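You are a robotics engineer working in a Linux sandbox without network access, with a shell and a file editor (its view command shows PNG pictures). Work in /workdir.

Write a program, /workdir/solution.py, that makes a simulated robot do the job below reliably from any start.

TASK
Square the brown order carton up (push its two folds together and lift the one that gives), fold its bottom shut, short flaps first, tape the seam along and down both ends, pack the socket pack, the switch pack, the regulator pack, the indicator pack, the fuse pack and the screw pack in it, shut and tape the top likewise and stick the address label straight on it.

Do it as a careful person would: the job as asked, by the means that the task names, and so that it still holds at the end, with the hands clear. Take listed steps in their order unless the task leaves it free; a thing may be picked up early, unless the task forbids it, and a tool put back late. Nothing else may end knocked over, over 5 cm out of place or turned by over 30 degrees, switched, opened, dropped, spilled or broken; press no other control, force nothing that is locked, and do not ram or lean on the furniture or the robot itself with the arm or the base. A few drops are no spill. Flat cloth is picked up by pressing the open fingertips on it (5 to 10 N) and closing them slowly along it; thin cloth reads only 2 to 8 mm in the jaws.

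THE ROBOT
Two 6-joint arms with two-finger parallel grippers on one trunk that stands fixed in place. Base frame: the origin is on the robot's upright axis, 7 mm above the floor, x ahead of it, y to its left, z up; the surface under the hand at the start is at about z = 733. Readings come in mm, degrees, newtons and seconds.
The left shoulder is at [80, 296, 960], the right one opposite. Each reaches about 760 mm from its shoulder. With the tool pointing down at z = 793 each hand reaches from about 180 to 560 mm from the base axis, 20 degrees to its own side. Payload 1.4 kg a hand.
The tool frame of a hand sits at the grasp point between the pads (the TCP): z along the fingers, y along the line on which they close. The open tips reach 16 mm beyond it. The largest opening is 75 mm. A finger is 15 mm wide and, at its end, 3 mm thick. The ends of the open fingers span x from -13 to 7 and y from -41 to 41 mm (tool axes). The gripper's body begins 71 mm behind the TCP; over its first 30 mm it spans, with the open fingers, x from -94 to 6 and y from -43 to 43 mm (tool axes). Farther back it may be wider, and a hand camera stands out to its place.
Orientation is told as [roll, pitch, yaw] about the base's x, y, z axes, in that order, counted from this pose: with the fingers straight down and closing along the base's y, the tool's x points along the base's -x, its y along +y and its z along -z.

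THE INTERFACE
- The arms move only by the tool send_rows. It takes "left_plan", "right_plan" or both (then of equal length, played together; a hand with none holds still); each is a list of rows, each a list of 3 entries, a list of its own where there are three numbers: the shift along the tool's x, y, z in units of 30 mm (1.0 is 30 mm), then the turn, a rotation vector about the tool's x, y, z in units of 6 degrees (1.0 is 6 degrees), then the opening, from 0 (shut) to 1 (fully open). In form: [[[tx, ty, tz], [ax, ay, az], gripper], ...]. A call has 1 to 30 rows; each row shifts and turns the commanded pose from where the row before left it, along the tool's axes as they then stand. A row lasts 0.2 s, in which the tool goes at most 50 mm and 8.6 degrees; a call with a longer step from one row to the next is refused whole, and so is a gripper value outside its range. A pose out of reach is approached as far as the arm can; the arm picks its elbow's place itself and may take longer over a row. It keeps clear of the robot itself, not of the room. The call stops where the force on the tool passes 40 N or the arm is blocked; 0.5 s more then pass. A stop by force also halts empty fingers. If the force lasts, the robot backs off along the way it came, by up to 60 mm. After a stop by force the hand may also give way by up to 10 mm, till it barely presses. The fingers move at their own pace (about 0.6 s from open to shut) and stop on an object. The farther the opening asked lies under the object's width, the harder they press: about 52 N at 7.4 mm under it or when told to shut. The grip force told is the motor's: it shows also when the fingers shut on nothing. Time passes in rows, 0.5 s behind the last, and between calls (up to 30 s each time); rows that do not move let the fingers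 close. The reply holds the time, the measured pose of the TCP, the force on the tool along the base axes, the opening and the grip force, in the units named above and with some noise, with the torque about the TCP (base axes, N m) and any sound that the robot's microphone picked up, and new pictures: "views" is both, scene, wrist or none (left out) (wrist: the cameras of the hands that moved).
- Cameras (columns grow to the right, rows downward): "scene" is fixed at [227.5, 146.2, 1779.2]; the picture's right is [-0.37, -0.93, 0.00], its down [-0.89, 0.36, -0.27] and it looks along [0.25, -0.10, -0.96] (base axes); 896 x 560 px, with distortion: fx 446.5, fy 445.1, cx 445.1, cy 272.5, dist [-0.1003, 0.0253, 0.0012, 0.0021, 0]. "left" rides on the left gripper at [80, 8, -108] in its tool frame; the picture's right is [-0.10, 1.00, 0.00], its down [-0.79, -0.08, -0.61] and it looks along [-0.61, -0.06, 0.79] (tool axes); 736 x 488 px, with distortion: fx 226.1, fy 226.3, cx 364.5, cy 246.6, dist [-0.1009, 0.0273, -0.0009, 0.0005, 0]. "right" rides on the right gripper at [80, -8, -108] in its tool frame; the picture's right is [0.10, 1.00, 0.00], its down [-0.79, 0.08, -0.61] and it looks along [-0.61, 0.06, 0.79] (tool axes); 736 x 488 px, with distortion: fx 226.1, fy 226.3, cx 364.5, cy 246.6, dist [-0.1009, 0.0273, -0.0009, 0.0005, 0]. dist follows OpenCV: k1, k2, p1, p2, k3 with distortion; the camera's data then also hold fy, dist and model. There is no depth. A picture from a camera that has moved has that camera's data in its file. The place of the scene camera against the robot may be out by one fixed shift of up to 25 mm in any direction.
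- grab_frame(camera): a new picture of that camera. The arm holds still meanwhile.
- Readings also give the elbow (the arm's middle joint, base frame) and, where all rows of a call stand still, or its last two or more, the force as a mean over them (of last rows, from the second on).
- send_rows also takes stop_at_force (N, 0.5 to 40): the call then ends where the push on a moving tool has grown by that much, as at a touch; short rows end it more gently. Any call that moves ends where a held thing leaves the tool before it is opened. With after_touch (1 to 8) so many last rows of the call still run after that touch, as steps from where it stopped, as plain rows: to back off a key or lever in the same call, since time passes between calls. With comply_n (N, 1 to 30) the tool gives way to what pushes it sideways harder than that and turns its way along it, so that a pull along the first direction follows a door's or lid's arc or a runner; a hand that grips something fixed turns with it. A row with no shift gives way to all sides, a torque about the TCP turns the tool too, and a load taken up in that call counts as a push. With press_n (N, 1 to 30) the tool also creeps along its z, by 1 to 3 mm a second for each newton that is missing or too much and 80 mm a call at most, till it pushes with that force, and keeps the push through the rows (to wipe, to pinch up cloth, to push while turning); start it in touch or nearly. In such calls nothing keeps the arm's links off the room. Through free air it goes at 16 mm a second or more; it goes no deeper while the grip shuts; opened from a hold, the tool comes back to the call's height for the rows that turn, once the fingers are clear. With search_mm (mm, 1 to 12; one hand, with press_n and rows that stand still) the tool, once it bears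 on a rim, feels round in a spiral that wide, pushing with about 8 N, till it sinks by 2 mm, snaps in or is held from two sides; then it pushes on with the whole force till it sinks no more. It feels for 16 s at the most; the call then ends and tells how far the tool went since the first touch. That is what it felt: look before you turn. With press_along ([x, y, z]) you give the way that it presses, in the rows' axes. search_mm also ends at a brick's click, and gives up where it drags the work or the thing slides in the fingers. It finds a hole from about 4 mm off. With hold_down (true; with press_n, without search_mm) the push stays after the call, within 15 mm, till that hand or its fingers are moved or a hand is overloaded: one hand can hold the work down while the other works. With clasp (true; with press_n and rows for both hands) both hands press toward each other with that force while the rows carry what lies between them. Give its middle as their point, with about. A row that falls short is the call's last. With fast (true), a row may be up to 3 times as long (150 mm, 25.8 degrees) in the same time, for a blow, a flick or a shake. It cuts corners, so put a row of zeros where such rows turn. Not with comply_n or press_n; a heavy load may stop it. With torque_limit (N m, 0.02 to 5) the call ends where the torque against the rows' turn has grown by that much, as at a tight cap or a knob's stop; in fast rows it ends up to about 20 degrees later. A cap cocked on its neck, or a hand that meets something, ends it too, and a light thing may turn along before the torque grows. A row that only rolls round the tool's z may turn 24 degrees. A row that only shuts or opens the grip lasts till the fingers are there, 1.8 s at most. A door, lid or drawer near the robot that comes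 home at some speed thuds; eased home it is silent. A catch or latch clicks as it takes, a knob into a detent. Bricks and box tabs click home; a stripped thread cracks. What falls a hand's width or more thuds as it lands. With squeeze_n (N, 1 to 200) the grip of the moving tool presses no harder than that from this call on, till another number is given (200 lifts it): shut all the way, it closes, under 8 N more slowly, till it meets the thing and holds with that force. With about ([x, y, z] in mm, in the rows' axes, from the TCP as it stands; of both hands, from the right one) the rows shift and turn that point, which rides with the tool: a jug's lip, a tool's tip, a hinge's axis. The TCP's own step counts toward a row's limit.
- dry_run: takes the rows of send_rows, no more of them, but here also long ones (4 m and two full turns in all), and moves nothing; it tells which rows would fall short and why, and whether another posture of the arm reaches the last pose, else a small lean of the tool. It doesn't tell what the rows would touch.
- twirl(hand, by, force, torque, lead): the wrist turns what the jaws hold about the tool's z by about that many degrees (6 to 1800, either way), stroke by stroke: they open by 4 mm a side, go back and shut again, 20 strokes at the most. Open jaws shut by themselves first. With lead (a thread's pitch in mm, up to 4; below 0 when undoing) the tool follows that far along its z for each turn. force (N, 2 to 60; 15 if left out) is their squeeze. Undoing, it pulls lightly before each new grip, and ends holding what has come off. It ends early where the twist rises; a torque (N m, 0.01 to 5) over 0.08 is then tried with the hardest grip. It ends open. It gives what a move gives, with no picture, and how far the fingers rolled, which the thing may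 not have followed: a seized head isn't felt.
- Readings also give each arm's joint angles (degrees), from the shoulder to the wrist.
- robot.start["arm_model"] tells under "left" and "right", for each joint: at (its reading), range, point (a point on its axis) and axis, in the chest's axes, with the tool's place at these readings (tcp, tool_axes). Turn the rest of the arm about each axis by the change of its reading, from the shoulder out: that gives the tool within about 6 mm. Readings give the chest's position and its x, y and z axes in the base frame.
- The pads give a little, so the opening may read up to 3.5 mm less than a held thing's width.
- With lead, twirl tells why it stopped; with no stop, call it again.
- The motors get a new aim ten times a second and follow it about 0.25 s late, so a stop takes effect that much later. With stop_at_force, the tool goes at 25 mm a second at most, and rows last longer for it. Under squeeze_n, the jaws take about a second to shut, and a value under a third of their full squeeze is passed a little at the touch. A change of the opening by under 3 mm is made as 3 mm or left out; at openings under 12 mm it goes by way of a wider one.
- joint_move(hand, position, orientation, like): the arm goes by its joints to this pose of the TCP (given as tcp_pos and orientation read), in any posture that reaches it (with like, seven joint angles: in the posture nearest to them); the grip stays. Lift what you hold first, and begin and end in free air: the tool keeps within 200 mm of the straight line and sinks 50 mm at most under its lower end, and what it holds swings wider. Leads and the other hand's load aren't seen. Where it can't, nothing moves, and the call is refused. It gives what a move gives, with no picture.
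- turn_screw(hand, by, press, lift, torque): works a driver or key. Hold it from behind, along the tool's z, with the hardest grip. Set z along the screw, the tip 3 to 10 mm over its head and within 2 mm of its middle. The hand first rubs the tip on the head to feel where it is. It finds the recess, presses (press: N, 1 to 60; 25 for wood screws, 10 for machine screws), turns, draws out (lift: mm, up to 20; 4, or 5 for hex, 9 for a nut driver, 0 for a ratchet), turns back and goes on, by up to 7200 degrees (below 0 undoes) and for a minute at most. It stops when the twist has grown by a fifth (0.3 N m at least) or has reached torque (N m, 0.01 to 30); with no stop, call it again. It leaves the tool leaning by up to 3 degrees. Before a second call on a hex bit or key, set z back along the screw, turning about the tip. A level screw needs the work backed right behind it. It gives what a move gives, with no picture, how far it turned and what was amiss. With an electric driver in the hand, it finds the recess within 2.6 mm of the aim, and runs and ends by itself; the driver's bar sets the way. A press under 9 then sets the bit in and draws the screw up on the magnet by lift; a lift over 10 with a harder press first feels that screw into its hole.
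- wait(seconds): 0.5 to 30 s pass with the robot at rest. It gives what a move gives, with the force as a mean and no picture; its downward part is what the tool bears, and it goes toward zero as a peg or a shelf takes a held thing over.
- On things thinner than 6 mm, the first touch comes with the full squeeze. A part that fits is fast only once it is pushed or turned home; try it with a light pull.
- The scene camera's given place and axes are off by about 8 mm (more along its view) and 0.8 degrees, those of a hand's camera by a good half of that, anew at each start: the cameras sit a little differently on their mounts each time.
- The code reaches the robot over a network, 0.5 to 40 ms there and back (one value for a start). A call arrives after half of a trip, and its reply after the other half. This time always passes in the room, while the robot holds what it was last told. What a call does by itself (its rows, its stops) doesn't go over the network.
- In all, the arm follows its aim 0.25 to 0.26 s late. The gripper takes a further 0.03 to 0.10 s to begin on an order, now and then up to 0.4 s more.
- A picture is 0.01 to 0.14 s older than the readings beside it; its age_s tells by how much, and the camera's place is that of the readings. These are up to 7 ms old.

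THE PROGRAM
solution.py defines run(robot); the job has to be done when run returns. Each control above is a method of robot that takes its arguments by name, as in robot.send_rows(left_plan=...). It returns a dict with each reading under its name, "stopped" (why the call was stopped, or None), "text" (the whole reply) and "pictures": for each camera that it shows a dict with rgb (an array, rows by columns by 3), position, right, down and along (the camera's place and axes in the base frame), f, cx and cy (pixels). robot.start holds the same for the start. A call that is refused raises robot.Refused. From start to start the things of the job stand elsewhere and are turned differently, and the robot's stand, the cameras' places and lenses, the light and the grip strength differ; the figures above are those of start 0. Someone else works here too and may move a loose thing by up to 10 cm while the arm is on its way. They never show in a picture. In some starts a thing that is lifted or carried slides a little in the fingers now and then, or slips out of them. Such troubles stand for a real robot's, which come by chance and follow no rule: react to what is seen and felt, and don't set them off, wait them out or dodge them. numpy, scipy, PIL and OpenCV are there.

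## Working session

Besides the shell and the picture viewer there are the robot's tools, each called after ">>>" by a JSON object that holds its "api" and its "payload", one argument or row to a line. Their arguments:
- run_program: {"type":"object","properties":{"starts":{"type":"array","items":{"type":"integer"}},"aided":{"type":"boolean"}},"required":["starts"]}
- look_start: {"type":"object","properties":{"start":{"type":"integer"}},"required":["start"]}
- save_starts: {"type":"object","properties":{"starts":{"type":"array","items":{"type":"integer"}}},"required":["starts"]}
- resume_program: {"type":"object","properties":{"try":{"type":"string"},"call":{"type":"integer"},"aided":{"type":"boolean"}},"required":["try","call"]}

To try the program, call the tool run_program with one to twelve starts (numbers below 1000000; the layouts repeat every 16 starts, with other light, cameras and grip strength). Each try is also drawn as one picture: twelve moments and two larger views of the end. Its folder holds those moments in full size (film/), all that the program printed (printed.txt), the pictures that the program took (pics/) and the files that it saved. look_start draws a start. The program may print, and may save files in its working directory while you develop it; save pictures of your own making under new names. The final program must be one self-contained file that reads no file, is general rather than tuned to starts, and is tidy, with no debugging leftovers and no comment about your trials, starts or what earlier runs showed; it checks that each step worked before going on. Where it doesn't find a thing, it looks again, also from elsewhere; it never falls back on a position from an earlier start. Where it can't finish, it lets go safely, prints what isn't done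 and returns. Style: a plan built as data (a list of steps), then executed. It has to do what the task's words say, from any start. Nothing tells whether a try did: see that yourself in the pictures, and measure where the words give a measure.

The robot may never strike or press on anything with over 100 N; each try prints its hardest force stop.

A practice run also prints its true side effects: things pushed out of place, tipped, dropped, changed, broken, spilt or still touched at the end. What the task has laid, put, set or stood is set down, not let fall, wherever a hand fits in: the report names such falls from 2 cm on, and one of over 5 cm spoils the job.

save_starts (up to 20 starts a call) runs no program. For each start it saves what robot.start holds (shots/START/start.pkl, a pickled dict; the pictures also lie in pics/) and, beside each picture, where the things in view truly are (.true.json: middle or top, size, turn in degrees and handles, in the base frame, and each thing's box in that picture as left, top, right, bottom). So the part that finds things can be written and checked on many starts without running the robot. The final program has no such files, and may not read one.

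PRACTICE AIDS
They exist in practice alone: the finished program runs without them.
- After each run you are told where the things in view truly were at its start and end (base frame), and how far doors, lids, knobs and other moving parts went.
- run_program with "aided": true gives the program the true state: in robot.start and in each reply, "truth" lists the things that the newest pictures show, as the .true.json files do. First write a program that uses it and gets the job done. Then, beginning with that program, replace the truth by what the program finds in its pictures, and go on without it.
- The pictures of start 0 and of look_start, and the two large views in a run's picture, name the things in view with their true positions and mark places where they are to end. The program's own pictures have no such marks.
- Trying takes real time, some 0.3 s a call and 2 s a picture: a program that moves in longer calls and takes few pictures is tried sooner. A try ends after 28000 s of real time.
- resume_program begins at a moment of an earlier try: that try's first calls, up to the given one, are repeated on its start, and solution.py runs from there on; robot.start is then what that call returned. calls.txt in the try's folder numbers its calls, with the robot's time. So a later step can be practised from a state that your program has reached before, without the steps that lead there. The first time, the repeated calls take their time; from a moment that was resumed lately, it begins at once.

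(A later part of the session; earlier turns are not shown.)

```bash
cd /workdir && cat src/b_arm.py
```

```text
# ---------------------------------------------------------------- soft-arm control

STIFFNESS = np.radians([80, 80, 80, 10, 10, 10])    # N m a degree
FRICTION = vec(.28, .62, .56, .5, .45, .4)          # degrees of lag that move a joint
FLEX = vec(.04, .04, .04, .1, .1, .1)               # share of the lag that no encoder sees
# Joint offsets, sag of joints 2 to 5, shift and tilt of the arm's foot, shift and turn of its camera.
TRIM = np.concatenate([np.zeros(6), (.04, .05, .6, .9), np.zeros(11)])
TRIM_SPREAD = vec(1, 1, 1, 5, 2, 4, .1, .1, .3, .3, 4, 4, 4, 1, 1, 5, 5, 5, .4, .4, .4)
# Balls (x, y, z, radius in the tool's axes) that fill a finger, and the gripper's body with its camera.
FINGER = np.array([(0, 1, 11, 4), (-8, 4, -10, 9), (-8, 14, -50, 14), (-42, 14, -45, 14), (-78, 14, -62, 14)])
PALM = np.array([(x, y, -84, 19) for x in (-12, -44, -76) for y in (-25, 25)]
                + [(-44, 0, -125, 30), (82, 0, -112, 16), (52, 0, -118, 14)])
TIP_BALLS, WRIST_BALL = 4, 2 * len(FINGER) + len(PALM)
ARM_BALLS = WRIST_BALL + 11


class Trouble(Exception):
    """A step did not do what it was meant to."""


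def balls(hand, q, width=0):
    """Balls that fill the fingers, the gripper's body, the wrist, the forearm and the upper arm."""
    p, R, (_, root, elbow, cuff, wrist, _), axes = chain(hand, q)
    finger = FINGER + (0, width / 2, 0, 0)
    local = np.vstack([np.hstack([finger, finger * (1, -1, 1, 1)]).reshape(-1, 4), PALM])
    arm = [(*wrist, 31), (*(wrist + 62 * SIDE[hand] * axes[4]), 34), (*cuff, 42)]
    arm += [(*(cuff + (elbow - cuff) * t), 38) for t in (.25, .5, .75)]
    arm += [(*(elbow + (root - elbow) * t), 55) for t in (0, .2, .4, .6, .8)]
    return np.vstack([np.column_stack([p + local[:, :3] @ R.T, local[:, 3]]), arm])


def apart(a, b):
    """The least gap between two sets of balls."""
    return (np.linalg.norm(a[:, None, :3] - b[:, :3], axis=-1) - a[:, 3:] - b[:, 3]).min()


class Scene:
    """Convex solids that the arms have to keep clear of."""

    def __init__(self, solids):
        normals, offsets = zip(*map(faces, solids))
        self.normals, self.offsets = np.vstack(normals), np.concatenate(offsets)
        self.firsts = np.cumsum([0, *map(len, offsets)])[:-1]

    def room(self, spheres):
        beyond = np.maximum.reduceat(spheres[:, :3] @ self.normals.T - self.offsets, self.firsts, 1)
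        return (beyond - spheres[:, 3:]).min()


# The trunk; and the trunk and the shoulders with the margin that the robot keeps from them.
BODY = block(-100, 145, -425, 425, 600, 890)
GUARD = Scene([BODY, block(-100, 167, -435, 435, 600, 862),
               *(prism(disc(*shoulder(hand)[:2], 70, 8), 600, 1025) for hand in HANDS)])


class Way:
    """A goal for a hand: its point `at` lies on `point` and pushes there with `force`."""

    def __init__(self, point, R, at=NOTHING, grip=None, force=NOTHING):
        self.point, self.R, self.at, self.grip, self.force = point, R, at, grip, force
        self.p = point - R @ at

    def but(self, shift=NOTHING, **changes):
        return Way(**{**dict(point=self.point + shift, R=self.R, at=self.at, grip=self.grip, force=self.force),
                      **changes})

    def on(self, origin, axes):
        """The same goal, taken as given in a thing's own axes, for that thing at this pose."""
        return Way(origin + axes @ self.point, axes @ self.R, self.at, self.grip, axes @ self.force)

    def toward(self, other, t):
        start = self.p + self.R @ other.at
        return Way(start + (other.point - start) * t, from_rotvec(rotvec(other.R @ self.R.T) * t) @ self.R,
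                   other.at, other.grip, self.force + (other.force - self.force) * t)


def listed(route):
    return route if isinstance(route, list) else [route]


class Arm:
    """Turns readings into true places, and true goals and pushes into commands."""

    def __init__(self, hand, reply):
        self.hand, self.trim, self.lead = hand, TRIM.copy(), np.zeros(6)
        self.unload()
        self.read(reply, True)
        self.grip = min(75, self.width)

    def unload(self):
        """The load is a weight and its place in the tool's axes; the cargo is the balls that fill what is held."""
        self.load, self.cargo = (0, NOTHING), np.zeros((0, 4))

    def read(self, reply, halted=False):
        self.reading = {"position": reply[self.hand + "_tcp_pos"], "orientation": reply[self.hand + "_orientation"],
                        "like": reply[self.hand + "_joint angles"]}
        self.told = vec(*self.reading["position"]), from_rpy(self.reading["orientation"])
        self.width = reply[self.hand + "_grip_width"]
        if halted:
            self.sent = self.told
        q = ik(self.hand, *self.told)
        self.lag = ik(self.hand, *self.sent) - q
        self.q = q - FLEX * self.lag
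        if halted:
            self.rest()

    def rest(self):
        self.goal, self.q_goal = self.posture(self.q), self.q

    def made_up(self, q, p, R, sense):
        """The robot makes up for a wrist offset by a shift of the tool, as far as a small change of the joints can."""
        change = ik(self.hand, p + sense * 3.6 * self.trim[3] * EX, R) - q
        return q + change / max(1, abs(change).max() / 7.8)

    def place(self, q):
        trim, foot = self.trim, shoulder(self.hand)
        q = q + trim[:6] + vec(0, *trim[6:10], 0) * gravity(self.hand, q)
        p, R = fk(self.hand, self.made_up(q, *fk(self.hand, q), 1))
        lean = from_rotvec(vec(*trim[13:15], 0))
        return foot + trim[10:13] + lean @ (p - foot), lean @ R

    def joints(self, way):
        trim, foot = self.trim, shoulder(self.hand)
        lean = from_rotvec(vec(*trim[13:15], 0))
        pose = foot + lean.T @ (way.p - foot - trim[10:13]), lean.T @ way.R
        q = self.made_up(ik(self.hand, *pose), *pose, -1) - trim[:6]
        return q - vec(0, *trim[6:10], 0) * gravity(self.hand, q)

    def posture(self, q, grip=None):
        return Way(*self.place(np.array(q, float)), grip=grip)

    def point(self, at=None):
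        p, R = self.place(self.q)
        return p + R @ (self.goal.at if at is None else at)

    def balls(self, way):
        own = balls(self.hand, ik(self.hand, way.p, way.R), self.width if way.grip is None else way.grip)
        return np.vstack([own, np.column_stack([way.p + self.cargo[:, :3] @ way.R.T, self.cargo[:, 3]])])

    def leeway(self, q, grip):
        """How far the hand stays from where the robot would stop it for its own body's sake."""
        return GUARD.room(balls(self.hand, q, self.width if grip is None else grip)[:WRIST_BALL + 3])

    def slack(self, way):
        """How far the joints stay from their limits, and the hand from the body."""
        q = self.joints(way)
        q = np.array([q + self.strain(q, way), q, q + self.trim[:6]])
        return min(((q - Q_LOW) * (1, 1, .5, 1, 1, 1)).min(), (Q_MAX - q).min(), self.leeway(q[0], way.grip))

    def strain(self, q, way):
        """How far the command has to lie beyond the goal to give its push and carry the load."""
        weight, middle = self.load
        torque = joint_torques(self.hand, q, way.force, way.at) + joint_torques(self.hand, q, EZ * weight, middle)
        return torque / STIFFNESS * (1 + FLEX)

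    def aims(self, ways):
        aims = [ik(self.hand, *self.sent)]
        worst = (0,)  #DEV
        for way in ways:
            q = self.joints(way)
            self.lead = np.clip(self.lead + 3 * (q - self.q_goal), -FRICTION, FRICTION)
            self.q_goal, self.goal = q, way
            wanted = q + self.strain(q, way) + self.lead
            aims.append(np.clip(wanted, Q_LOW, Q_MAX))
            worst = max(worst, (abs(aims[-1] - wanted).max(), tuple(wanted.round()), tuple(way.point.round())))  #DEV
        if worst[0] > .5: print('  !limit', self.hand, *map(np.array, worst[1:]))  #DEV
        return aims

    def stride(self, qa, qb):
        """The length of a step, as a share of the longest row."""
        (p, R), (r, S) = fk(self.hand, qa), fk(self.hand, qb)
        return max(norm(p - r) / 46, angle(R, S) / 8)

    def row(self, q, grip):
        (p0, R0), (p, R) = self.sent, fk(self.hand, q)
        self.sent = p, R
        self.grip = self.grip if grip is None else grip
        return [(R0.T @ (p - p0) / 30).tolist(), (rotvec(R0.T @ R) / 6).tolist(), float(np.clip(self.grip / 75, 0, 1))]

    def steps(self, a, b, speed, turn):
        strain = self.strain(self.joints(b), b) - self.strain(self.joints(a), a)
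        far = max(norm(b.p - a.p), norm(b.point - a.p - a.R @ b.at))
        pushing = abs(strain / vec(1, 1, 1, 3, 3, 3)).max()
        return max(1, math.ceil(max(far / speed, angle(a.R, b.R) / turn) + pushing))

    def swing(self, route, speed, turn):
        path = []
        for a, b in zip([self.goal] + route, route):
            qa, qb = self.joints(a), self.joints(b)
            ways = [self.posture(q) for q in np.linspace(qa, qb, 13)]
            pace = max(max(norm(u.p - v.p) / speed, angle(u.R, v.R) / turn) for u, v in zip(ways, ways[1:]))
            path += [self.posture(q, b.grip) for q in np.linspace(qa, qb, math.ceil(12 * pace) + 1)[1:-1]] + [b]
        return [way.but(grip=None) if i < 2 and (way.grip or 0) > self.grip else way
                for i, way in enumerate(path[:-1])] + path[-1:]


class Rig:
    """Both arms together. Speeds are in millimetres and degrees a row."""

    def __init__(self, robot):
        self.robot, self.heard = robot, ""
        self.arm = {hand: Arm(hand, robot.start) for hand in HANDS}
        self.left, self.right = self.arm.values()

    def play(self, paths, **options):
        count = max(map(len, paths.values()))
        paths = {hand: (path + path[-1:] * count)[:count] for hand, path in paths.items()}
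        aims = {hand: self.arm[hand].aims(path) for hand, path in paths.items()}
        beats = []
        for i in range(count):
            stride = max(self.arm[hand].stride(q[i], q[i + 1]) for hand, q in aims.items())
            parts = 1 if stride < 1 else math.ceil(1.3 * stride)
            beats += [(i, (k + 1) / parts) for k in range(parts)]
        for first in range(0, len(beats), 30):
            reply = self.call("send_rows", **options, **{
                hand + "_plan": [self.arm[hand].row(q[i] + (q[i + 1] - q[i]) * t, paths[hand][i].grip)
                                 for i, t in beats[first:first + 30]] for hand, q in aims.items()})
        return reply

    def call(self, control, **arguments):
        try:
            reply = getattr(self.robot, control)(**arguments)
        except self.robot.Refused as refusal:
            for arm in self.arm.values():
                arm.sent = arm.told
            raise Trouble(f"the robot refused a move: {refusal}") from None
        self.heard += "".join(line for line in reply["text"].splitlines() if line.startswith("heard"))
        stopped = reply["stopped"] or ("out of reach" in reply["text"] and "a pose was out of reach")
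        for arm in self.arm.values():
            arm.read(reply, bool(stopped))
        if stopped:
            raise Trouble(stopped)
        return reply

    def move(self, speed=30, turn=6, **routes):
        """Straight legs through each hand's ways; the hands keep in step."""
        routes = {hand: [self.arm[hand].goal] + listed(route) for hand, route in routes.items()}
        paths = {hand: [] for hand in routes}
        for i in range(1, max(map(len, routes.values()))):
            legs = {hand: (route + route[-1:] * i)[i - 1:i + 1] for hand, route in routes.items()}
            count = max(self.arm[hand].steps(a, b, speed, turn) for hand, (a, b) in legs.items())
            for hand, (a, b) in legs.items():
                paths[hand] += [a.toward(b, (k + 1) / count) for k in range(count)]
        self.play(paths)

    def swing(self, speed=38, turn=6.8, **routes):
        """By the joints, for long ways through free air."""
        self.play({hand: self.arm[hand].swing(listed(route), speed, turn) for hand, route in routes.items()})

    def jaws(self, hand, grip, rows=4, **options):
        self.play({hand: [self.arm[hand].goal.but(grip=grip)] * rows}, **options)

    def pictures(self, hands):
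        return self.play({hand: [self.arm[hand].goal] for hand in hands}, views="wrist")["pictures"]

    def wait(self, seconds):
        self.call("wait", seconds=seconds)

    def anchor(self):
        """Rows are steps from the last command; this makes that command known again after a stop."""
        for hand, arm in self.arm.items():
            arm.sent = arm.told
            self.call("joint_move", hand=hand, **arm.reading)
```

```bash
cd /workdir && cat my/dn.sh; bash my/dn.sh '083*'; cat my/s10.py; cat my/off.py; grep -n "def aim" -A8 src/a_kin.py; grep -n "def tool" -A8 src/a_kin.py
```

```text
#!/bin/bash
for d in /workdir/runs/$1; do echo -n "${d##*start}: "; awk '$2=="=="{s=$3} s>=15&&s<=20&&(/   down/||/inside/)' $d/trace.txt | sed -E 's/^[0-9]+ +//; s/held err.*//; s/down//; s/inside//' | tr '\n' ' ' | tr -s ' '; echo; done
22:  [-2 3 1] 0.86 [8 -17 15] 0.41 [-1 16 13] 0.87 [-0 -21 44] 0.41 [0 1 -0] 0.99 [-1 1 11] 0.82 
26:  [-0 2 1] [-2 -0 -3] 0.88 [-1 -1 3] 0.74 [-1 -1 3] 0.98 [-1 1 1] 0.94 [-2 2 -0] 0.92 [-3 -1 -3] 0.78 
29:  [-1 -0 2] 0.91 [10 -20 15] 0.44 [-1 -2 5] 0.99 [-2 -21 43] 0.48 [-0 1 7] 0.96 [-2 -0 5] 0.87 
30:  [-0 2 2] 0.83 [9 -18 19] 0.40 [1 1 1] [-0 19 20] 0.56 [-1 -7 42] 0.36 [0 0 0] 0.93 [-1 1 -5] 0.78 
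34:  [-2 -2 0] 0.85 [8 -23 18] 0.37 [2 -8 9] 1.00 [-2 -4 2] 0.92 [-3 -3 -1] 0.95 [-3 -5 -1] 0.82 
41:  [1 -1 3] 0.93 [2 -11 2] 0.32 [-5 4 15] 0.96 [-1 -3 4] 0.93 [1 1 5] 0.97 [-1 -0 1] 0.79 
42:  [-1 0 0] 0.78 [10 -16 18] 0.78 [1 0 4] 0.99 [-3 1 8] 0.91 [-2 1 0] 0.90 [1 1 -1] 0.82 
43:  [1 -0 1] [1 2 2] 0.95 [6 -10 9] 0.52 [3 -2 4] 1.00 [-1 -1 6] 0.94 [-1 -1 3] 0.93 [-1 -2 -1] 0.75 
45:  [-2 1 2] 0.89 [-2 -2 2] 0.65 [2 -2 4] 0.99 [-2 -1 4] 0.93 [-2 0 -1] 0.87 [-0 -1 1] 0.78 
46:  [-3 -0 -1] 0.79 [6 -14 11] 0.41 [2 3 1] [-1 2 37] 0.47 [-1 -19 35] 0.80 [2 -2 4] 0.97 [4 -6 7] 0.97 
47:  [0 -2 1] 0.93 [7 -6 6] 0.53 [-0 -1 4] 0.99 [0 -4 31] 0.94 [-1 0 5] 0.99 [-3 1 -1] 0.74 
48:  [-1 1 -1] 0.88 [-0 -0 2] 0.67 [3 -3 7] 1.00 [-1 -1 6] 0.92 [1 1 2] 0.93 [-0 1 -3] 0.76 
from off import *
job=mockjob(0); W=job.world; a=job.left; a.trim=TRIM.copy()
def best(X,Y,across,along,z,grip):
    W.stand(UPRIGHT,vec(X,Y,0)); sc=Scene([s for _,s in W.carton.parts()[1:]]); out=[]
    for pitch in range(55,130,5):
        for lean in range(-20,25,5):
            w=Way(vec(across,along,z),rot(EY,-lean)@aim(-90,pitch),TIP,grip).on(*W.carton.pose())
            r=sc.room(a.balls(w))
            if r>-12: out.append((r-.15*abs(lean),r,pitch,lean,w))
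    for _,r,p,l,w in sorted(out,key=lambda o:-o[0]):
        if min(a.slack(w),a.slack(w.but(60*EZ)))>7: return '%3d/%3d/%3d'%(r,p,l)
    return '     -     '
for X,Y,z,grip in ((410,75,22,55),(445,75,22,55),(445,75,35,57),(445,75,78,57)):
    print(X,Y,z,grip)
    for across in (40,30,0,-30,-40):
        print('%4d'%across,*[best(X,Y,across,al,z,grip) for al in (-70,-55,-30,0,30,55,70)],sep=' | ')
"""offline loader"""
import pickle,glob,sys,time,os
sys.path.insert(0,'/workdir/my'); os.makedirs('/tmp/off',exist_ok=True); os.chdir('/tmp/off')
for f in sorted(glob.glob('/workdir/src/*.py'))+['/workdir/my/dev.py']: exec(compile(open(f).read(),f,'exec'))
from builtins import print
SPY=types.SimpleNamespace(n=0,last={})
def rundir(r): return glob.glob(f'/workdir/runs/{r}')[0]
def log(r): return pickle.load(open(rundir(r)+'/log.pkl','rb'))
def shot(r,n):
    """job, views of the pictures taken at call n"""
    S=log(r)['shots']; k=[e['n'] for e in S].index(n); e=S[k]; job=loads(e['job']); SPY.last={'truth':list(e['truth'].values())}
    ids=sorted({os.path.basename(f).split('_')[0] for f in glob.glob(rundir(r)+'/pics/*.png')},key=int)[-len(S):]
    V=[View(dict(p,rgb=cv2.imread(f'{rundir(r)}/pics/{ids[k]}_{h}.png')[...,::-1].copy()),job.arm[h],job.other(h)) for h,p in e['pictures'].items()]
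    return job,job.world.balance(V) if job.world.grey else V
def load(s):
    L=pickle.load(open(glob.glob(f'/workdir/runs/{"059" if s<8 else "060"}_start{s}/log.pkl')[0],'rb')); T={t['name']:t for e in L for t in e['r'].get('truth',[])}
    A={h:Arm(h,L[0]['r']) for h in HANDS}; V=[]
    for e in L:
        if 'left' not in e['r'].get('pictures',{}): continue
        for h,a in A.items(): a.sent=e['arms'][h]['sent']; a.read(e['r'])
        for h,o in zip(HANDS,HANDS[::-1]): V.append(View(e['r']['pictures'][h],A[h],A[o]))
    return A,V,T
def draw(v,W,things=None,k=1,rad=3):
    i=cv2.resize(v.rgb,None,fx=k,fy=k,interpolation=cv2.INTER_CUBIC); eye=v.pose()[0]
    for t in things or W.things:
        for c,sd in t.parts():
            C=sd.reshape(-1,3)
            for a,b in outline(sd,eye):
                P=(v.project(np.linspace(C[a],C[b],8))+.5)*k-.5; P=P[abs(P).max(1)<3000]
                if len(P)>1: cv2.polylines(i,[(P*16).astype(np.int32)],False,(0,255,255),1,cv2.LINE_AA,4)
        if rad:
            for r in edges(v,t,W.things,rad)[0][2]: cv2.circle(i,tuple(((r[:2]/r[2]*v.focus+v.middle+.5)*k).astype(int).tolist()),2,(255,0,255),-1)
    return i
def show(ims,cols=2):
    ims=list(ims); ims+=[0*ims[0]]*(-len(ims)%cols); cv2.imwrite('/workdir/my/m.png',np.vstack([np.hstack(ims[i:i+cols]) for i in range(0,len(ims),cols)])[...,::-1])
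def mockjob(L):
    job=Job(types.SimpleNamespace(start=pickle.load(open(f'/workdir/shots/{L}/start.pkl','rb')))); W=job.world
    W.level,X,tr,W.board.x,W.corner=pickle.load(open(f'/tmp/cal{L}.pkl','rb'))
    for t,x in zip(W.things,X): t.x=x
    for a,x in zip(W.arms.values(),tr): a.trim=x
    job.station=choose_station(W); return job
def freefit(v,W):
    p0,R0=v.pose(); best=(-1,)
    things=[t for t in W.things if not t.holder]; C=[t.corners() for t in things]
    for s in ((0,0,0),(12,0,0),(12,0,-12),(0,0,-12),(22,0,-5)):
        x=vec(*s,0,0,0)
        for rad in (14,9,6,4,3):
            v.pose=lambda x=x:(p0+x[:3],from_rotvec(x[3:])@R0)
            M=[edges(v,t,W.things,rad)[0] for t in things]
            x,r=solve(lambda x:np.concatenate([misses((p0+x[:3],from_rotvec(x[3:])@R0),c,m) for c,m in zip(C,M)]),x,vec(15,15,15,3,3,3),max(.8,rad/5),3,np.zeros(6))
        best=max(best,(np.exp(-r*r/2).sum(),list(x)))
    x=vec(*best[1]); v.pose=lambda:(p0+x[:3],from_rotvec(x[3:])@R0); tcp=v.arm.place(v.q)[0]
    return round(best[0]),x,x[:3]+(from_rotvec(x[3:])-np.eye(3))@(tcp-p0)
def plot(x,Y,title='',w=420,h=250):
    im=np.full((h,w,3),255,np.uint8); Y=np.array(Y).reshape(len(x),-1); lo,hi=min(Y.min(),0),max(Y.max(),0); x0,x1=min(x),max(x)
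    X=lambda v:int(35+(v-x0)/(x1-x0+1e-9)*(w-45)); Z=lambda v:int(h-20-(v-lo)/(hi-lo+1e-9)*(h-40))
    def ticks(a,b): st=min(s for s in (.1,.2,.5,1,2,5,10,20,50,100,200,500) if (b-a)/s<8); return np.arange(math.ceil(a/st)*st,b+1e-9,st)
    for t in ticks(lo,hi): cv2.line(im,(35,Z(t)),(w,Z(t)),(215,215,215) if t else (120,120,120)); cv2.putText(im,'%g'%round(t,1),(2,Z(t)+4),0,.4,(0,0,0))
    for t in ticks(x0,x1): cv2.line(im,(X(t),15),(X(t),h-15),(215,215,215)); cv2.putText(im,'%g'%round(t,1),(X(t)-10,h-3),0,.4,(0,0,0))
    for y,c in zip(Y.T,((255,0,0),(0,160,0),(0,0,255),(200,150,0))):
        for a,b in zip(x,y): cv2.circle(im,(X(a),Z(b)),2,c,-1)
    cv2.putText(im,title,(40,12),0,.45,(0,0,0)); return im
76:def aim(azimuth, pitch, roll=0):
77-    """Tool axes with the fingers pitched below a compass direction, camera underneath."""
78-    e, (c, s) = heading(azimuth), cs(pitch)
79-    return tool(e * c - EZ * s, -e * s - EZ * c) @ rot(EZ, roll)
80-
81-
82-def rectangle(x0, x1, y0, y1):
83-    return np.array([(x0, y0), (x1, y0), (x1, y1), (x0, y1)], float)
84-
69:def tool(z, x):
70-    """Tool axes with the fingers along z and the camera on the side of x."""
71-    z = unit(z)
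72-    y = unit(cross(z, x))
73-    return np.array([cross(y, z), y, z]).T
74-
75-
76-def aim(azimuth, pitch, roll=0):
77-    """Tool axes with the fingers pitched below a compass direction, camera underneath."""
```

```bash
cd /workdir && cat src/d_world.py src/e_job.py
```

```text
# ---------------------------------------------------------------- the things of the job

PACKS = {"socket pack": ("green", (50, 62, 44)), "switch pack": ("navy", (50, 62, 44)),
         "regulator pack": ("orange", (50, 60, 42)), "indicator pack": ("red", (48, 60, 28)),
         "fuse pack": ("yellow", (48, 60, 32)), "screw pack": ("white", (40, 55, 30))}
# The carton, outside: half its length and width, its board, and a flap's length.
LONG, WIDE, BOARD, FLAP = 113.5, 78.5, 3.5, 75.0
# How high the short flaps' creases lie over the table.
UPTURNED_RIM, UPRIGHT_RIM = 178.0, 106.0
# The length of the table; a wall stands at its right end.
TABLE = 1400


def pack_shape(colour, size):
    x, y, z = size
    return [(colour, block(-x / 2, x / 2, -y / 2, y / 2, z - .1 if colour == "white" else 0, z))]


def lying_carton(opening):
    """The carton on its front wall, top flaps towards x; its end walls stand at the opening angle."""
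    c, s = cs(opening)
    inner = [vec(110, BOARD), vec(-110, BOARD), vec(-110 - 150 * c, BOARD + 150 * s), vec(110 - 150 * c, BOARD + 150 * s)]
    walls = []
    for a, b, half in zip(inner, inner[1:] + inner[:1], (128.5, 125, 128.5, 125)):
        out = BOARD * unit(vec(a[1] - b[1], b[0] - a[0]))
        walls.append(("brown", prism([a, b, b + out, a + out], -half, half)[..., [2, 0, 1]]))
    return walls


def standing_carton(rim, opening, *folds):
    """The carton with four flaps up, folded by these angles: the left, right, far and near one."""
    parts = [block(-WIDE, WIDE, -LONG, LONG, 0, BOARD)] if rim == UPRIGHT_RIM else []
    for side, fold in zip((90, -90, 0, 180), folds):
        out, half, height = (LONG, WIDE, rim) if side % 180 else (WIDE, LONG, rim + BOARD)
        flap = block(-BOARD / 2, BOARD / 2, BOARD - half, half - BOARD, 0, FLAP) @ rot(EY, -fold).T
        parts += [solid @ rot(EZ, side).T for solid in (block(out - BOARD, out, -half, half, 0, height),
                                                        flap + (out - BOARD / 2, 0, height))]
    return [("brown", solid - solid[..., :1] * cs(opening)[0] * EY) for solid in parts]


def tipped_carton():
    """The carton on its back wall, its shut bottom towards x."""
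    return [("brown", block(-100, 85, -LONG, LONG, 0, 2 * WIDE))]


# The carton's shape, and what shapes it at first, after each quarter turn away from the robot.
STANCES = [(lying_carton, (90,)), (partial(standing_carton, UPTURNED_RIM), (90, 0, 0, 0, 0)),
           (tipped_carton, ()), (partial(standing_carton, UPRIGHT_RIM), (90, 0, 0, 0, 0))]
LYING, UPTURNED, TIPPED, UPRIGHT = range(4)
GUN_BULK = [(-45, 0, 30, 16), (-10, 0, 30, 16), (103, 0, 30, 28), (153, 0, 30, 28), (103, 50, 30, 28),
            (153, 50, 30, 28), (195, -15, 27, 25), (233, -33, 15, 14), (233, -33, 45, 14)]


def gun_shape():
    """The tape gun on its side, from the middle of its handle: head, roll, hub and handle."""
    return [(None, prism([(50, -30), (247, -45), (247, -19), (150, 50)], 0, 54)),
            ("amber", prism(disc(128.5, 25, 53), 5.5, 54.5)), ("scarlet", prism(disc(128.5, 25, 33), 54, 55)),
            ("scarlet", block(-59.5, 67, -10, 10, 15, 44.5))]


def feeder_shape():
    """The feeder, from the middle of its label, whose free end lies towards -x."""
    return [(None, block(-33, 85, -60, 60, 0, 75)), ("white", block(-57, 57, -38, 38, 75.4, 75.5))]


def board_shape():
    return [("white", block(0, 70, -210, 210, 0, 450))]


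class World:
    """Where the things are, as far as the hands' cameras have shown."""

    def __init__(self, arms):
        self.arms, self.level, self.grey, self.limits = arms, 741.0, {}, colours()
        self.carton, self.stance = Thing("carton", self, lying_carton, (0, 0, 0, 2)), LYING
        self.gun = Thing("tape gun", self, gun_shape, weight=(4.5, vec(115, 15, 26)), bulk=GUN_BULK)
        self.feeder = Thing("label feeder", self, feeder_shape)
        self.board = Thing("board", self, board_shape)
        self.packs = [Thing(name, self, partial(pack_shape, colour, (x, y, z)), weight=(.8, z / 2 * EZ),
                            bulk=[(i * (x / 2 - 11), j * (y / 2 - 11), 14, 14) for i in (-1, 1) for j in (-1, 1)])
                      for name, (colour, (x, y, z)) in PACKS.items()]
        self.things = [self.carton, self.gun, self.feeder, *self.packs]
        self.corner, self.loose = NOTHING, ()

    def pose(self, x):
        return vec(x[0], x[1], self.level), rot(EZ, x[2])

    def tabletop(self, *bounds):
        """A block in the axes of the table, counted from its near left corner."""
        origin, axes = self.pose(self.corner)
        return origin + block(*bounds) @ axes.T

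    def brinks(self):
        return [self.tabletop(-500, 0, -1800, 200), self.tabletop(-500, 900, -20, 400)]

    def solids(self, *without):
        standing = [thing for thing in (*self.things, self.board) if thing not in without and thing.holder is None]
        return [self.tabletop(-600, 900, -TABLE - 300, -TABLE, 0, 900),
                *(solid for thing in standing for _, solid in thing.parts())]

    def learn_colours(self, views):
        spots = GRID[65:165:2, 80:330:2] + self.level * EZ
        for hand, arm in self.arms.items():
            own = [view for view in views if view.arm is arm]
            tint = np.median([view.tint() for view in own], 0)
            shades = np.vstack([lookup(view.rgb, pixels)[lookup(view.free, pixels) > .9]
                                for view in own for pixels in [view.project(spots)]]) / tint
            self.grey[hand] = tint * np.median(shades.max(1)[shades.min(1) > .75 * shades.max(1)])
        self.balance(views)
        green, brown = (np.median(hue_image(np.vstack([view.rgb[view.mask[colour] > 0][::9] / view.grey
                                                       for view in views])[None])[0], 0) for colour in ("green", "brown"))
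        self.limits = colours(float(np.clip(green[0] - 119, -9, 9)), float(brown[1]))
        self.balance(views)

    def balance(self, views):
        for view in views:
            view.balance(self.grey[view.arm.hand], self.limits)
        return views

    def adjust(self, residuals, x, spread, noise, rounds):
        """Fits both arms' trims together with some further unknowns."""
        left, right = self.arms.values()

        def whole(y):
            left.trim, right.trim = y[:21].copy(), y[21:42].copy()
            return residuals(y[42:])

        y, _ = solve(whole, np.concatenate([left.trim, right.trim, x]), np.concatenate([TRIM_SPREAD, TRIM_SPREAD, spread]),
                     noise, rounds, np.concatenate([TRIM, TRIM, x]))
        return y[42:]

    def trim_roughly(self, views):
        marks = [landmark(views, colour) for colour in ("green", "yellow", "red", "orange")]

        def residuals(x):
            poses = {view: view.pose() for view in views}
            return 226 * np.concatenate([unit((point - poses[view][0]) @ poses[view][1]) - ray
                                         for point, (_, sights) in zip(x.reshape(-1, 3), marks) for view, ray in sights])

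        x = np.concatenate([point for point, _ in marks])
        for noise in (15, 4):
            x = self.adjust(residuals, x, np.tile((60, 60, 8), len(marks)), noise, 3)

    def trim_finely(self, views, things, radii):
        for radius in radii:
            matches = [(view, k, match) for view in views for k, thing in enumerate(things)
                       for match, _ in [edges(view, thing, self.things, radius)] if len(match[0])]

            def residuals(x):
                self.level, halos = x[-1], x[3::4]
                for thing, values in zip(things, x[:-1].reshape(-1, 4)):
                    thing.x[:3] = values[:3]
                poses, corners = {view: view.pose() for view in views}, [thing.corners() for thing in things]
                return np.concatenate([misses(poses[view], corners[k], match) - halos[k]
                                       for view, k, match in matches])

            x = vec(*np.ravel([(*thing.x[:3], 0) for thing in things]), self.level)
            self.adjust(residuals, x, vec(*(20, 20, 10, .2) * len(things), 20), max(.8, radius / 5), 2)

    def spot(self, thing, views, known, exact=True):
        """Searches the whole table for a thing, away from those known; gives how well it fits."""
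        allowed = np.ones(GRID.shape[:2], np.uint8)
        for other in known:
            for _, solid in other.parts() if other is not thing else ():
                paint(allowed, solid, 0)
        if thing is not self.board:
            paint(allowed, np.vstack([self.board.corners(), self.board.corners() + 400 * EX]), 0)
        layers = {colour: self.level + solid[..., 2].max() for colour, solid in thing.build(*thing.x[3:]) if colour}
        yaws = range(-180, 180, 6) if thing is self.gun else range(-90, 90, 6)
        if thing is self.board:
            layers, yaws, allowed = {"white": self.level + 10}, range(-24, 25, 3), allowed * (GRID[..., 0] > 540)
        places, fits = search(thing, views, layers, yaws, cv2.erode(allowed, np.ones((7, 7)))), []
        thing.x[:3] = places[0]
        if not exact:
            return None
        for place in places:
            for turn in (0, 90) if thing in self.packs else (0,):
                thing.x[:3] = place + turn * EZ
                fits.append((refine(thing, views, known), list(thing.x)))
        fit, thing.x[:] = max(fits)
        return fit

    def find_corner(self, views):
        """The table's near edge and its ends: the lines along which the picture changes most."""
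        chart = np.log(overhead(views, "white", self.level) + .2)
        middles = np.array([thing.corners().mean(0) for thing in self.things])

        def contrast(point, inward, span):
            if ((middles - point) @ inward).min() < 15:
                return -np.inf
            line = point + np.arange(*span, 12)[:, None] * cross(EZ, inward)
            inner, outer = lookup(chart, np.array([np.maximum(line, (140, -999, 0)) + side * inward - GRID[0, 0]
                                                   for side in (4, -4)])[..., 1::-1] / CELL) * 255
            return np.clip(inner - outer, -.1, .15).sum()

        _, near, yaw = max((contrast(near * EX, heading(yaw), (-450, 650)), near, yaw)
                           for near in range(150, 460, 3) for yaw in np.arange(-22, 22, .5))
        along = heading(yaw + 90)
        ends = [near * EX + ((middles - near * EX) @ along).min() * along - spare * along for spare in range(190, 320, 3)]
        right = max(ends, key=lambda end: contrast(end, along, (-650, -20))
                    + sum(abs(contrast(end + TABLE * along, -along, (x, x + 200))) for x in (20, 220, 420)))
        self.corner = right + TABLE * along + yaw * EZ

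    def turn_carton_right(self, views):
        """Of the flat carton's two like turns, takes the one that has its flaps' slits in the right place."""
        origin, axes = self.carton.pose()
        other = vec(*(origin - 150 * axes[:, 1])[:2], wrap(self.carton.x[2] + 180), 2)

        def slits(x):
            origin, axes = self.carton.pose(x)
            points = origin + np.array([[(t, u, 11) for u in range(-56, -23)] for t in (-110, -90, -70, 70, 90, 110)]) @ axes.T
            lines = [line for view in views for pixels in [view.project(points)]
                     for line in lookup(view.rgb, pixels)[..., 0][lookup(view.free, pixels).min(1) > .5]]
            return np.mean([line.min() / (np.median(line) + 1e-6) for line in lines])

        self.carton.x = min(self.carton.x, other, key=slits)

    def survey(self, views):
        self.learn_colours(views)
        self.trim_roughly(views)
        self.spot(self.board, views, [], False)
        for i, thing in enumerate(self.things):
            self.spot(thing, views, self.things[:i], False)
        self.turn_carton_right(views)
        self.trim_finely(views, self.things, (14, 8, 5))
        self.turn_carton_right(views)
        fits = {thing: self.spot(thing, views, self.things) for thing in self.things[1:]}
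        self.trim_finely(views, [self.carton, *(thing for thing in fits if fits[thing] > .25)], (4, 3))
        self.spot(self.board, views, [], False)
        self.find_corner(views)

    def find_carton(self, views, anywhere):
        """Fits the carton's place, turn and squareness, and the folds of its loose flaps."""
        carton = self.carton
        stiff = self.stance == UPRIGHT or self.stance == UPTURNED and carton.x[4] > 60
        steps = vec(25, 25, 12, 20 if self.stance == LYING else .9 if stiff else 4,
                    *(30 if i in self.loose else .01 for i in range(4, 8)))[:len(carton.x)]
        if anywhere:
            cover(carton, views, "brown", steps)
        fit = refine(carton, views, self.things, spread=vec(15, 15, 10, *steps[3:] / 5))
        if stiff:
            carton.x[3] = np.clip(carton.x[3], 87, 93)
        return fit

    def stand(self, stance, place):
        self.stance, (self.carton.build, shape) = stance, STANCES[stance]
        self.carton.x = vec(*place[:3], *shape)

    def find(self, thing, views, anywhere=True):
        """Looks for a thing where it was and then everywhere; tells whether it was found."""
        before = thing.x.copy()
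        if thing is self.carton:
            fit = self.find_carton(views, anywhere)
        else:
            fit = refine(thing, views, self.things, (12, 6, 3))
            near = fit, list(thing.x)
            if fit < .6 and anywhere:
                fit, thing.x[:] = max(near, (self.spot(thing, views, self.things) - .1, list(thing.x)))
        note(self, thing, before, fit)  #DEV
        found = fit >= .3 and (anywhere or abs(thing.x - before)[:3].max() < 12)
        if not found:
            thing.x = before
        return found


# ---------------------------------------------------------------- getting about and looking

HOME = (-10, 0, 90, 60, 90, 0)
VIAS = [HOME, (-30, 10, 90, 10, 60, 0), (15, -10, 80, 50, 90, 0)]
# Postures that show the table from many sides, so that the arms' own errors come out.
SURVEY = [(12, 14, 147, -34, 43, 58), (52, -16, 136, 17, 110, 49), (4, 30, 101, -8, 24, 91), (4, 36, 91, 79, 55, 77),
          (-23, 27, 110, 73, 64, 33), (21, 30, 83, 39, 51, 13), (-19, 40, 78, 67, 26, -78), (-34, -12, 142, -5, 22, -67),
          (-23, 9, 137, -21, 48, -63), (23, 30, 87, 55, 52, -107), (44, -15, 137, 49, 116, -108)]
OVERVIEW = [(20, -8, 112, 60, 128, -96), (40, 9, 70, 79, 119, -101), (1, 14, 50, 78, 118, -79)]


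def first_good(rated, enough):
    """Of pairs of a rating and a choice, the first that is good enough, or else the best."""
    best = (-np.inf, None)
    for pair in rated:
        best = max(best, pair, key=lambda entry: entry[0])
        if best[0] >= enough:
            break
    return best


class Job(Rig):
    """The robot together with what it knows of the room."""

    def __init__(self, robot):
        super().__init__(robot)
        self.world = World(self.arm)
        self.station, self.gun_home, self.taped = None, None, NOTHING

    def other(self, hand):
        return self.right if hand == "left" else self.left

    def scene(self, *without):
        return Scene([BODY, self.world.tabletop(0, 900, -1700, 50, -60, 0), *self.world.solids(*without)])

    def ease(self, hand, ways, scene, skip=TIP_BALLS):
        """How well some poses suit the arm: the least of its room and of twice its joints' slack."""
        arm = self.arm[hand]
        ease = 2 * min(map(arm.slack, ways))
        return ease - 100 if ease < 0 else min(ease, *(scene.room(arm.balls(way)[skip:ARM_BALLS]) for way in ways))

    def easiest(self, hand, make, options, *without, enough=16):
        """Of the options for a function that makes ways, the first that suits well, or else the best."""
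        scene = self.scene(*without)
        ease, ways = first_good(((self.ease(hand, ways, scene), ways) for ways in itertools.starmap(make, options)), enough)
        if ease < 8 or VERBOSE: print('  !ease', hand, round(ease))  #DEV
        return ways

    def easiest_pair(self, make, shared, options, *without, enough=16):
        """The same for both hands, which also have to agree on one of the shared options."""
        scene = self.scene(*without)

        def pair(choice):
            eases, ways = zip(*(first_good(((self.ease(hand, ways, scene), ways) for option in options
                                            for ways in [make(hand, choice, *option)]), enough) for hand in HANDS))
            return min(eases), dict(zip(HANDS, ways))

        ease, ways = first_good(map(pair, shared), enough)
        if ease < 8 or VERBOSE: print('  !ease', round(ease), [(w[0].point, round(-57 * math.asin(w[0].R[2, 2]))) for w in ways.values()])  #DEV
        return ways

    def route(self, hand, goal, others):
        """The shortest chain of joint moves that keeps clear of the room and of the other arm's balls."""
        arm, scene = self.arm[hand], self.scene()
        ends = [arm.goal.but(force=NOTHING), goal]
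        vias = [end.but(up * EZ - back * end.R[:, 2]) for end in ends for up, back in ((35, 0), (70, 0), (150, 0), (40, 80))]
        vias += [arm.posture(arm.joints(end) - (0, lift, 0, 0, 0, 0)) for end in ends for lift in (9, 20, 45)]
        nodes = ends + [via.but(grip=goal.grip) for via in vias + list(map(arm.posture, VIAS)) if arm.slack(via) > 1]
        joints = list(map(arm.joints, nodes))

        def room(way):
            grip = goal.grip if norm(way.p - arm.goal.p) > 70 else None
            spheres = arm.balls(way.but(grip=grip))
            return min(scene.room(spheres), apart(spheres, others) - 15, arm.leeway(arm.joints(way), grip) + 8)

        tight = [(end.p, room(end)) for end in ends]

        @lru_cache(None)
        def spare(i, j):
            ways = map(arm.posture, np.linspace(joints[i], joints[j], 3 + int(length(i, j) / 3)))
            return min(room(way) - min(22, *(min(had, 16) + .12 * norm(way.p - p) - 4 for p, had in tight)) for way in ways)

        def length(i, j):
            return norm((joints[i] - joints[j]) * (1, 1, 1, .6, .5, .4))

        chains = [(0, *between, 1) for count in range(3) for between in itertools.permutations(range(2, len(nodes)), count)]
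        chains.sort(key=lambda stops: sum(map(length, stops, stops[1:])) + 5 * len(stops))
        best = first_good(((min(map(spare, stops, stops[1:])), stops) for stops in chains), 0)
        if best[0] < 0 or tight[1][1] < 5: print('  !route', hand, round(best[0]), best[1], [round(t[1]) for t in tight], goal.point)  #DEV
        if best[0] < -25:
            raise Trouble(f"the {hand} hand has no free way")
        return [nodes[i] for i in best[1][1:]]

    def travel(self, **goals):
        """Through free air; both hands go at once where they cannot meet."""
        where = {hand: arm.balls(arm.goal) for hand, arm in self.arm.items()}
        paths = {}
        for hand in sorted(goals, key=lambda hand: -apart(self.arm[hand].balls(goals[hand]), where[self.other(hand).hand])):
            arm = self.arm[hand]
            pace = (28, 4.5) if arm.load[0] > 2 else (38, 6.8)
            paths[hand] = arm.swing(self.route(hand, goals[hand], where[self.other(hand).hand]), *pace)
            where[hand] = arm.balls(goals[hand])
        if len(paths) == 2 and all(apart(*(self.arm[hand].balls(path[min(i, len(path) - 1)]) for hand, path in paths.items())) > 40
                                   for i in range(max(map(len, paths.values())))):
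            self.play(paths)
        else:
            for hand, path in paths.items():
                self.play({hand: path})
        for hand in goals:
            if norm(self.arm[hand].point() - self.arm[hand].goal.point) > 18:
                raise Trouble(f"the {hand} hand is held up")

    def go_home(self, *hands):
        self.travel(**{hand: self.arm[hand].posture(HOME) for hand in hands})

    def shoot(self, *hands):
        pictures = self.pictures(hands)
        return [View(pictures[hand], self.arm[hand], self.other(hand)) for hand in hands]

    def views(self, *hands):
        return self.world.balance(self.shoot(*hands))

    def gaze(self, hand, target):
        """A pose from which the hand's camera looks down on the target."""
        line = (target - shoulder(hand)) * (1, 1, 0)
        radius = np.clip(norm(line) - 310, 150, 280)
        eye = shoulder(hand) * (1, 1, 0) + unit(line) * radius + (self.world.level + 390) * EZ
        return Way(eye, aim(bearing(line), min(76, bearing((norm(line) - radius, eye[2] - target[2])) + 16)), CAMERA, 75)

    def behold(self, thing):
        """Views of a thing from both empty hands."""
        hands = [hand for hand, arm in self.arm.items() if not arm.load[0]]
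        self.travel(**{hand: self.gaze(hand, thing.corners().mean(0)) for hand in hands})
        return self.views(*hands)

    def overview(self):
        views, hands = [], [hand for hand, arm in self.arm.items() if not arm.load[0]]
        for q in OVERVIEW:
            self.travel(**{hand: self.arm[hand].posture(q, 75) for hand in hands})
            views += self.views(*hands)
        return views

    def find(self, thing, views=None):
        """Finds a thing in these views, or from over it, or else from all round."""
        if not any(self.world.find(thing, look()) for look in
                   [lambda: views] * bool(views) + [partial(self.behold, thing), self.overview]):
            raise Trouble(f"the {thing.name} is nowhere to be seen")

    def approach(self, thing, **goals):
        """Goes to poses beside a thing and makes sure that the thing is still there; gives the views from there."""
        before = thing.x.copy()
        self.travel(**goals)
        views = self.views(*goals)
        if self.world.find(thing, views, False):
            return views
        self.find(thing)
        if abs(thing.x - before)[:3].max() > 15:
            raise Trouble(f"the {thing.name} lies elsewhere now")
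        self.travel(**goals)
        return self.views(*goals)


def survey(job):
    views = []
    job.swing(**{hand: arm.posture(HOME, 75) for hand, arm in job.arm.items()})
    for q in SURVEY + OVERVIEW:
        job.swing(**{hand: arm.posture(q) for hand, arm in job.arm.items()})
        views += job.shoot(*HANDS)
    job.world.survey(views)
    job.station = choose_station(job.world)
    for arm in job.arm.values():
        arm.rest()


def choose_station(world):
    """Where the carton is worked on: between the arms, well on the table and clear of the feeder."""
    edge = world.corner[:2] @ cs(world.corner[2]) / cs(world.corner[2])[0]
    x = np.clip(edge + 110, 425, 460)
    return vec(x, max(10, *(y + 305 - max(0, far - x - 100) for far, y, _ in world.feeder.corners())), 0)
```

```bash
cd /workdir && cat src/a_kin.py | sed -n 1,200p
```

```text
import itertools
import math
from functools import lru_cache, partial

import cv2
import numpy as np

HANDS = ("left", "right")
SIDE = {"left": 1.0, "right": -1.0}
EX, EY, EZ = np.eye(3)
NOTHING = np.zeros(3)
DOWN = np.diag([-1.0, 1.0, -1.0])


# ---------------------------------------------------------------- geometry

def vec(*values):
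    return np.array(values, float)


def norm(v):
    return math.sqrt(v @ v)


def unit(v):
    return v / max(norm(v), 1e-9)


def cross(a, b):
    return vec(a[1] * b[2] - a[2] * b[1], a[2] * b[0] - a[0] * b[2], a[0] * b[1] - a[1] * b[0])


def cs(degrees):
    return math.cos(math.radians(degrees)), math.sin(math.radians(degrees))


def heading(degrees):
    return vec(*cs(degrees), 0)


def bearing(v):
    return math.degrees(math.atan2(v[1], v[0]))


def wrap(degrees, period=360):
    return (degrees + period / 2) % period - period / 2


def from_rotvec(v):
    return cv2.Rodrigues(np.radians(v))[0]


def rotvec(R):
    return np.degrees(cv2.Rodrigues(R)[0].ravel())


def rot(axis, degrees):
    return from_rotvec(unit(axis) * degrees)


def angle(R, S):
    return norm(rotvec(R @ S.T))


def from_rpy(rpy):
    return rot(EZ, rpy[2]) @ rot(EY, rpy[1]) @ rot(EX, rpy[0]) @ DOWN


def tool(z, x):
    """Tool axes with the fingers along z and the camera on the side of x."""
    z = unit(z)
    y = unit(cross(z, x))
    return np.array([cross(y, z), y, z]).T


def aim(azimuth, pitch, roll=0):
    """Tool axes with the fingers pitched below a compass direction, camera underneath."""
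    e, (c, s) = heading(azimuth), cs(pitch)
    return tool(e * c - EZ * s, -e * s - EZ * c) @ rot(EZ, roll)


def rectangle(x0, x1, y0, y1):
    return np.array([(x0, y0), (x1, y0), (x1, y1), (x0, y1)], float)


def disc(x, y, radius, sides=20):
    return np.array([vec(x, y) + radius * vec(*cs(360 * i / sides)) for i in range(sides)])


def prism(outline, low, high):
    """Corners of a convex prism: the lower ring, then the upper."""
    return np.array([[(*corner, z) for corner in outline] for z in (low, high)], float)


def block(x0, x1, y0, y1, z0=0, z1=1):
    return prism(rectangle(x0, x1, y0, y1), z0, z1)


def faces(solid):
    """Outward normals and offsets of a prism's sides, bottom and top."""
    low, high = solid
    sides = np.cross(np.roll(low, -1, 0) - low, high - low)
    end = cross(low[1] - low[0], low[2] - low[1])
    normals, points = np.vstack([sides, end, end]), np.vstack([low, low[0], high[0]])
    outward = np.sign(((points - solid.mean((0, 1))) * normals).sum(1))
    normals = normals * (outward / np.linalg.norm(normals, axis=1))[:, None]
    return normals, (normals * points).sum(1)


def pierced(planes, origin, rays):
    """Which rays from the origin meet a convex solid."""
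    normals, offsets = planes
    rate = rays @ normals.T
    reach = (offsets - normals @ origin) / np.where(abs(rate) < 1e-9, 1e-9, rate)
    return np.where(rate < -1e-9, reach, 0).max(-1) < np.where(rate > -1e-9, reach, np.inf).min(-1)


def solve(residuals, x, spread, noise, rounds=3, centre=None):
    """Robust Gauss-Newton fit, each parameter tied to its centre with the given spread."""
    x = np.array(x, float)
    centre = x.copy() if centre is None else centre
    for _ in range(rounds):
        r = residuals(x) / noise
        J = np.array([residuals(x + step) / noise - r for step in np.diag(spread) * 1e-3]) * 1e3
        weighted = J / (1 + r * r)
        x -= spread * np.linalg.solve(weighted @ J.T + np.eye(len(x)), weighted @ r + (x - centre) / spread)
    return x, residuals(x)


# ---------------------------------------------------------------- the arm's build

Q_LOW = vec(-148, -88, 22, -88, 4, -118)
Q_MAX = vec(173, 118, 175, 88, 178, 118)
UPPER, FORE, FORE_BEND, WRIST, HAND, CRANK = 264.0, 252.24, 13.76, 74.0, 166.3, 44.0
TIP = vec(0, 0, 15)
PAD = vec(5, 0, 15)
CAMERA = vec(80, 0, -108)


def shoulder(hand):
    return vec(60, 300 * SIDE[hand], 960)


def chain(hand, q):
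    """The tool's place and axes, and a point on each joint's axis with that axis."""
    s = SIDE[hand]
    out, across = heading(-s * q[0]), heading(90 - s * q[0])
    upper, fore, link = (out * cs(t)[1] + EZ * cs(t)[0] for t in (q[1], q[1] + q[2] - FORE_BEND, q[1] + q[2] + q[3]))
    root = shoulder(hand) + 20 * out
    elbow = root + UPPER * upper
    cuff = elbow + FORE * fore
    wrist = cuff + WRIST * link
    z, hinge = link * cs(q[4])[1] - s * across * cs(q[4])[0], cross(across, link)
    x = hinge * cs(q[5])[0] - s * cross(z, hinge) * cs(q[5])[1]
    return (wrist + HAND * z + CRANK * x, np.array([x, cross(z, x), z]).T,
            np.array([shoulder(hand), root, elbow, cuff, wrist, wrist]),
            np.array([-s * EZ, across, across, across, -s * hinge, -s * z]))


def fk(hand, q):
    return chain(hand, q)[:2]


def ik(hand, p, R):
    """Joint angles for a tool pose; beyond reach the elbow angle goes on falling."""
    s, x, z = SIDE[hand], R[:, 0], R[:, 2]
    wrist = p - HAND * z - CRANK * x - shoulder(hand)
    azimuth = bearing(wrist)
    out, across = heading(azimuth), heading(azimuth + 90)
    tilt = bearing((z[2], z @ out))
    c, n = cs(tilt)
    hinge = out * c - EZ * n
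    u, v = wrist @ out - 20 - WRIST * n, wrist[2] - WRIST * c
    length = math.hypot(u, v)
    bend = math.degrees(math.acos(max(-1, min(1, (length ** 2 - UPPER ** 2 - FORE ** 2) / (2 * UPPER * FORE)))))
    lift = bearing((v, u)) - bearing((UPPER + FORE * cs(bend)[0], FORE * cs(bend)[1]))
    return vec(-s * azimuth, lift, bend + FORE_BEND - max(0, length - UPPER - FORE),
               wrap(tilt - lift - bend - FORE_BEND),
               90 + s * math.degrees(math.asin(max(-1, min(1, z @ across)))),
               -s * bearing((x @ hinge, x @ cross(z, hinge))))


def gravity(hand, q):
    """The torque (N m) that the arm's own weight puts on each joint."""
    _, R, (_, root, elbow, cuff, wrist, _), axes = chain(hand, q)
    weight, moment, torque = 1.1, 62.5 * R[:, 2], np.zeros(6)
    for joint, mass, span in ((4, 0, NOTHING), (3, .47, wrist - cuff), (2, .98, cuff - elbow), (1, 1.47, elbow - root)):
        moment = moment + (weight + mass / 2) * span
        weight += mass
        torque[joint] = 9.81e-3 * cross(EZ, moment) @ axes[joint]
    return torque


def joint_torques(hand, q, force, at):
    p, R, points, axes = chain(hand, q)
    return (np.cross(p + R @ at - points, force) * axes).sum(1) / 1000
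```

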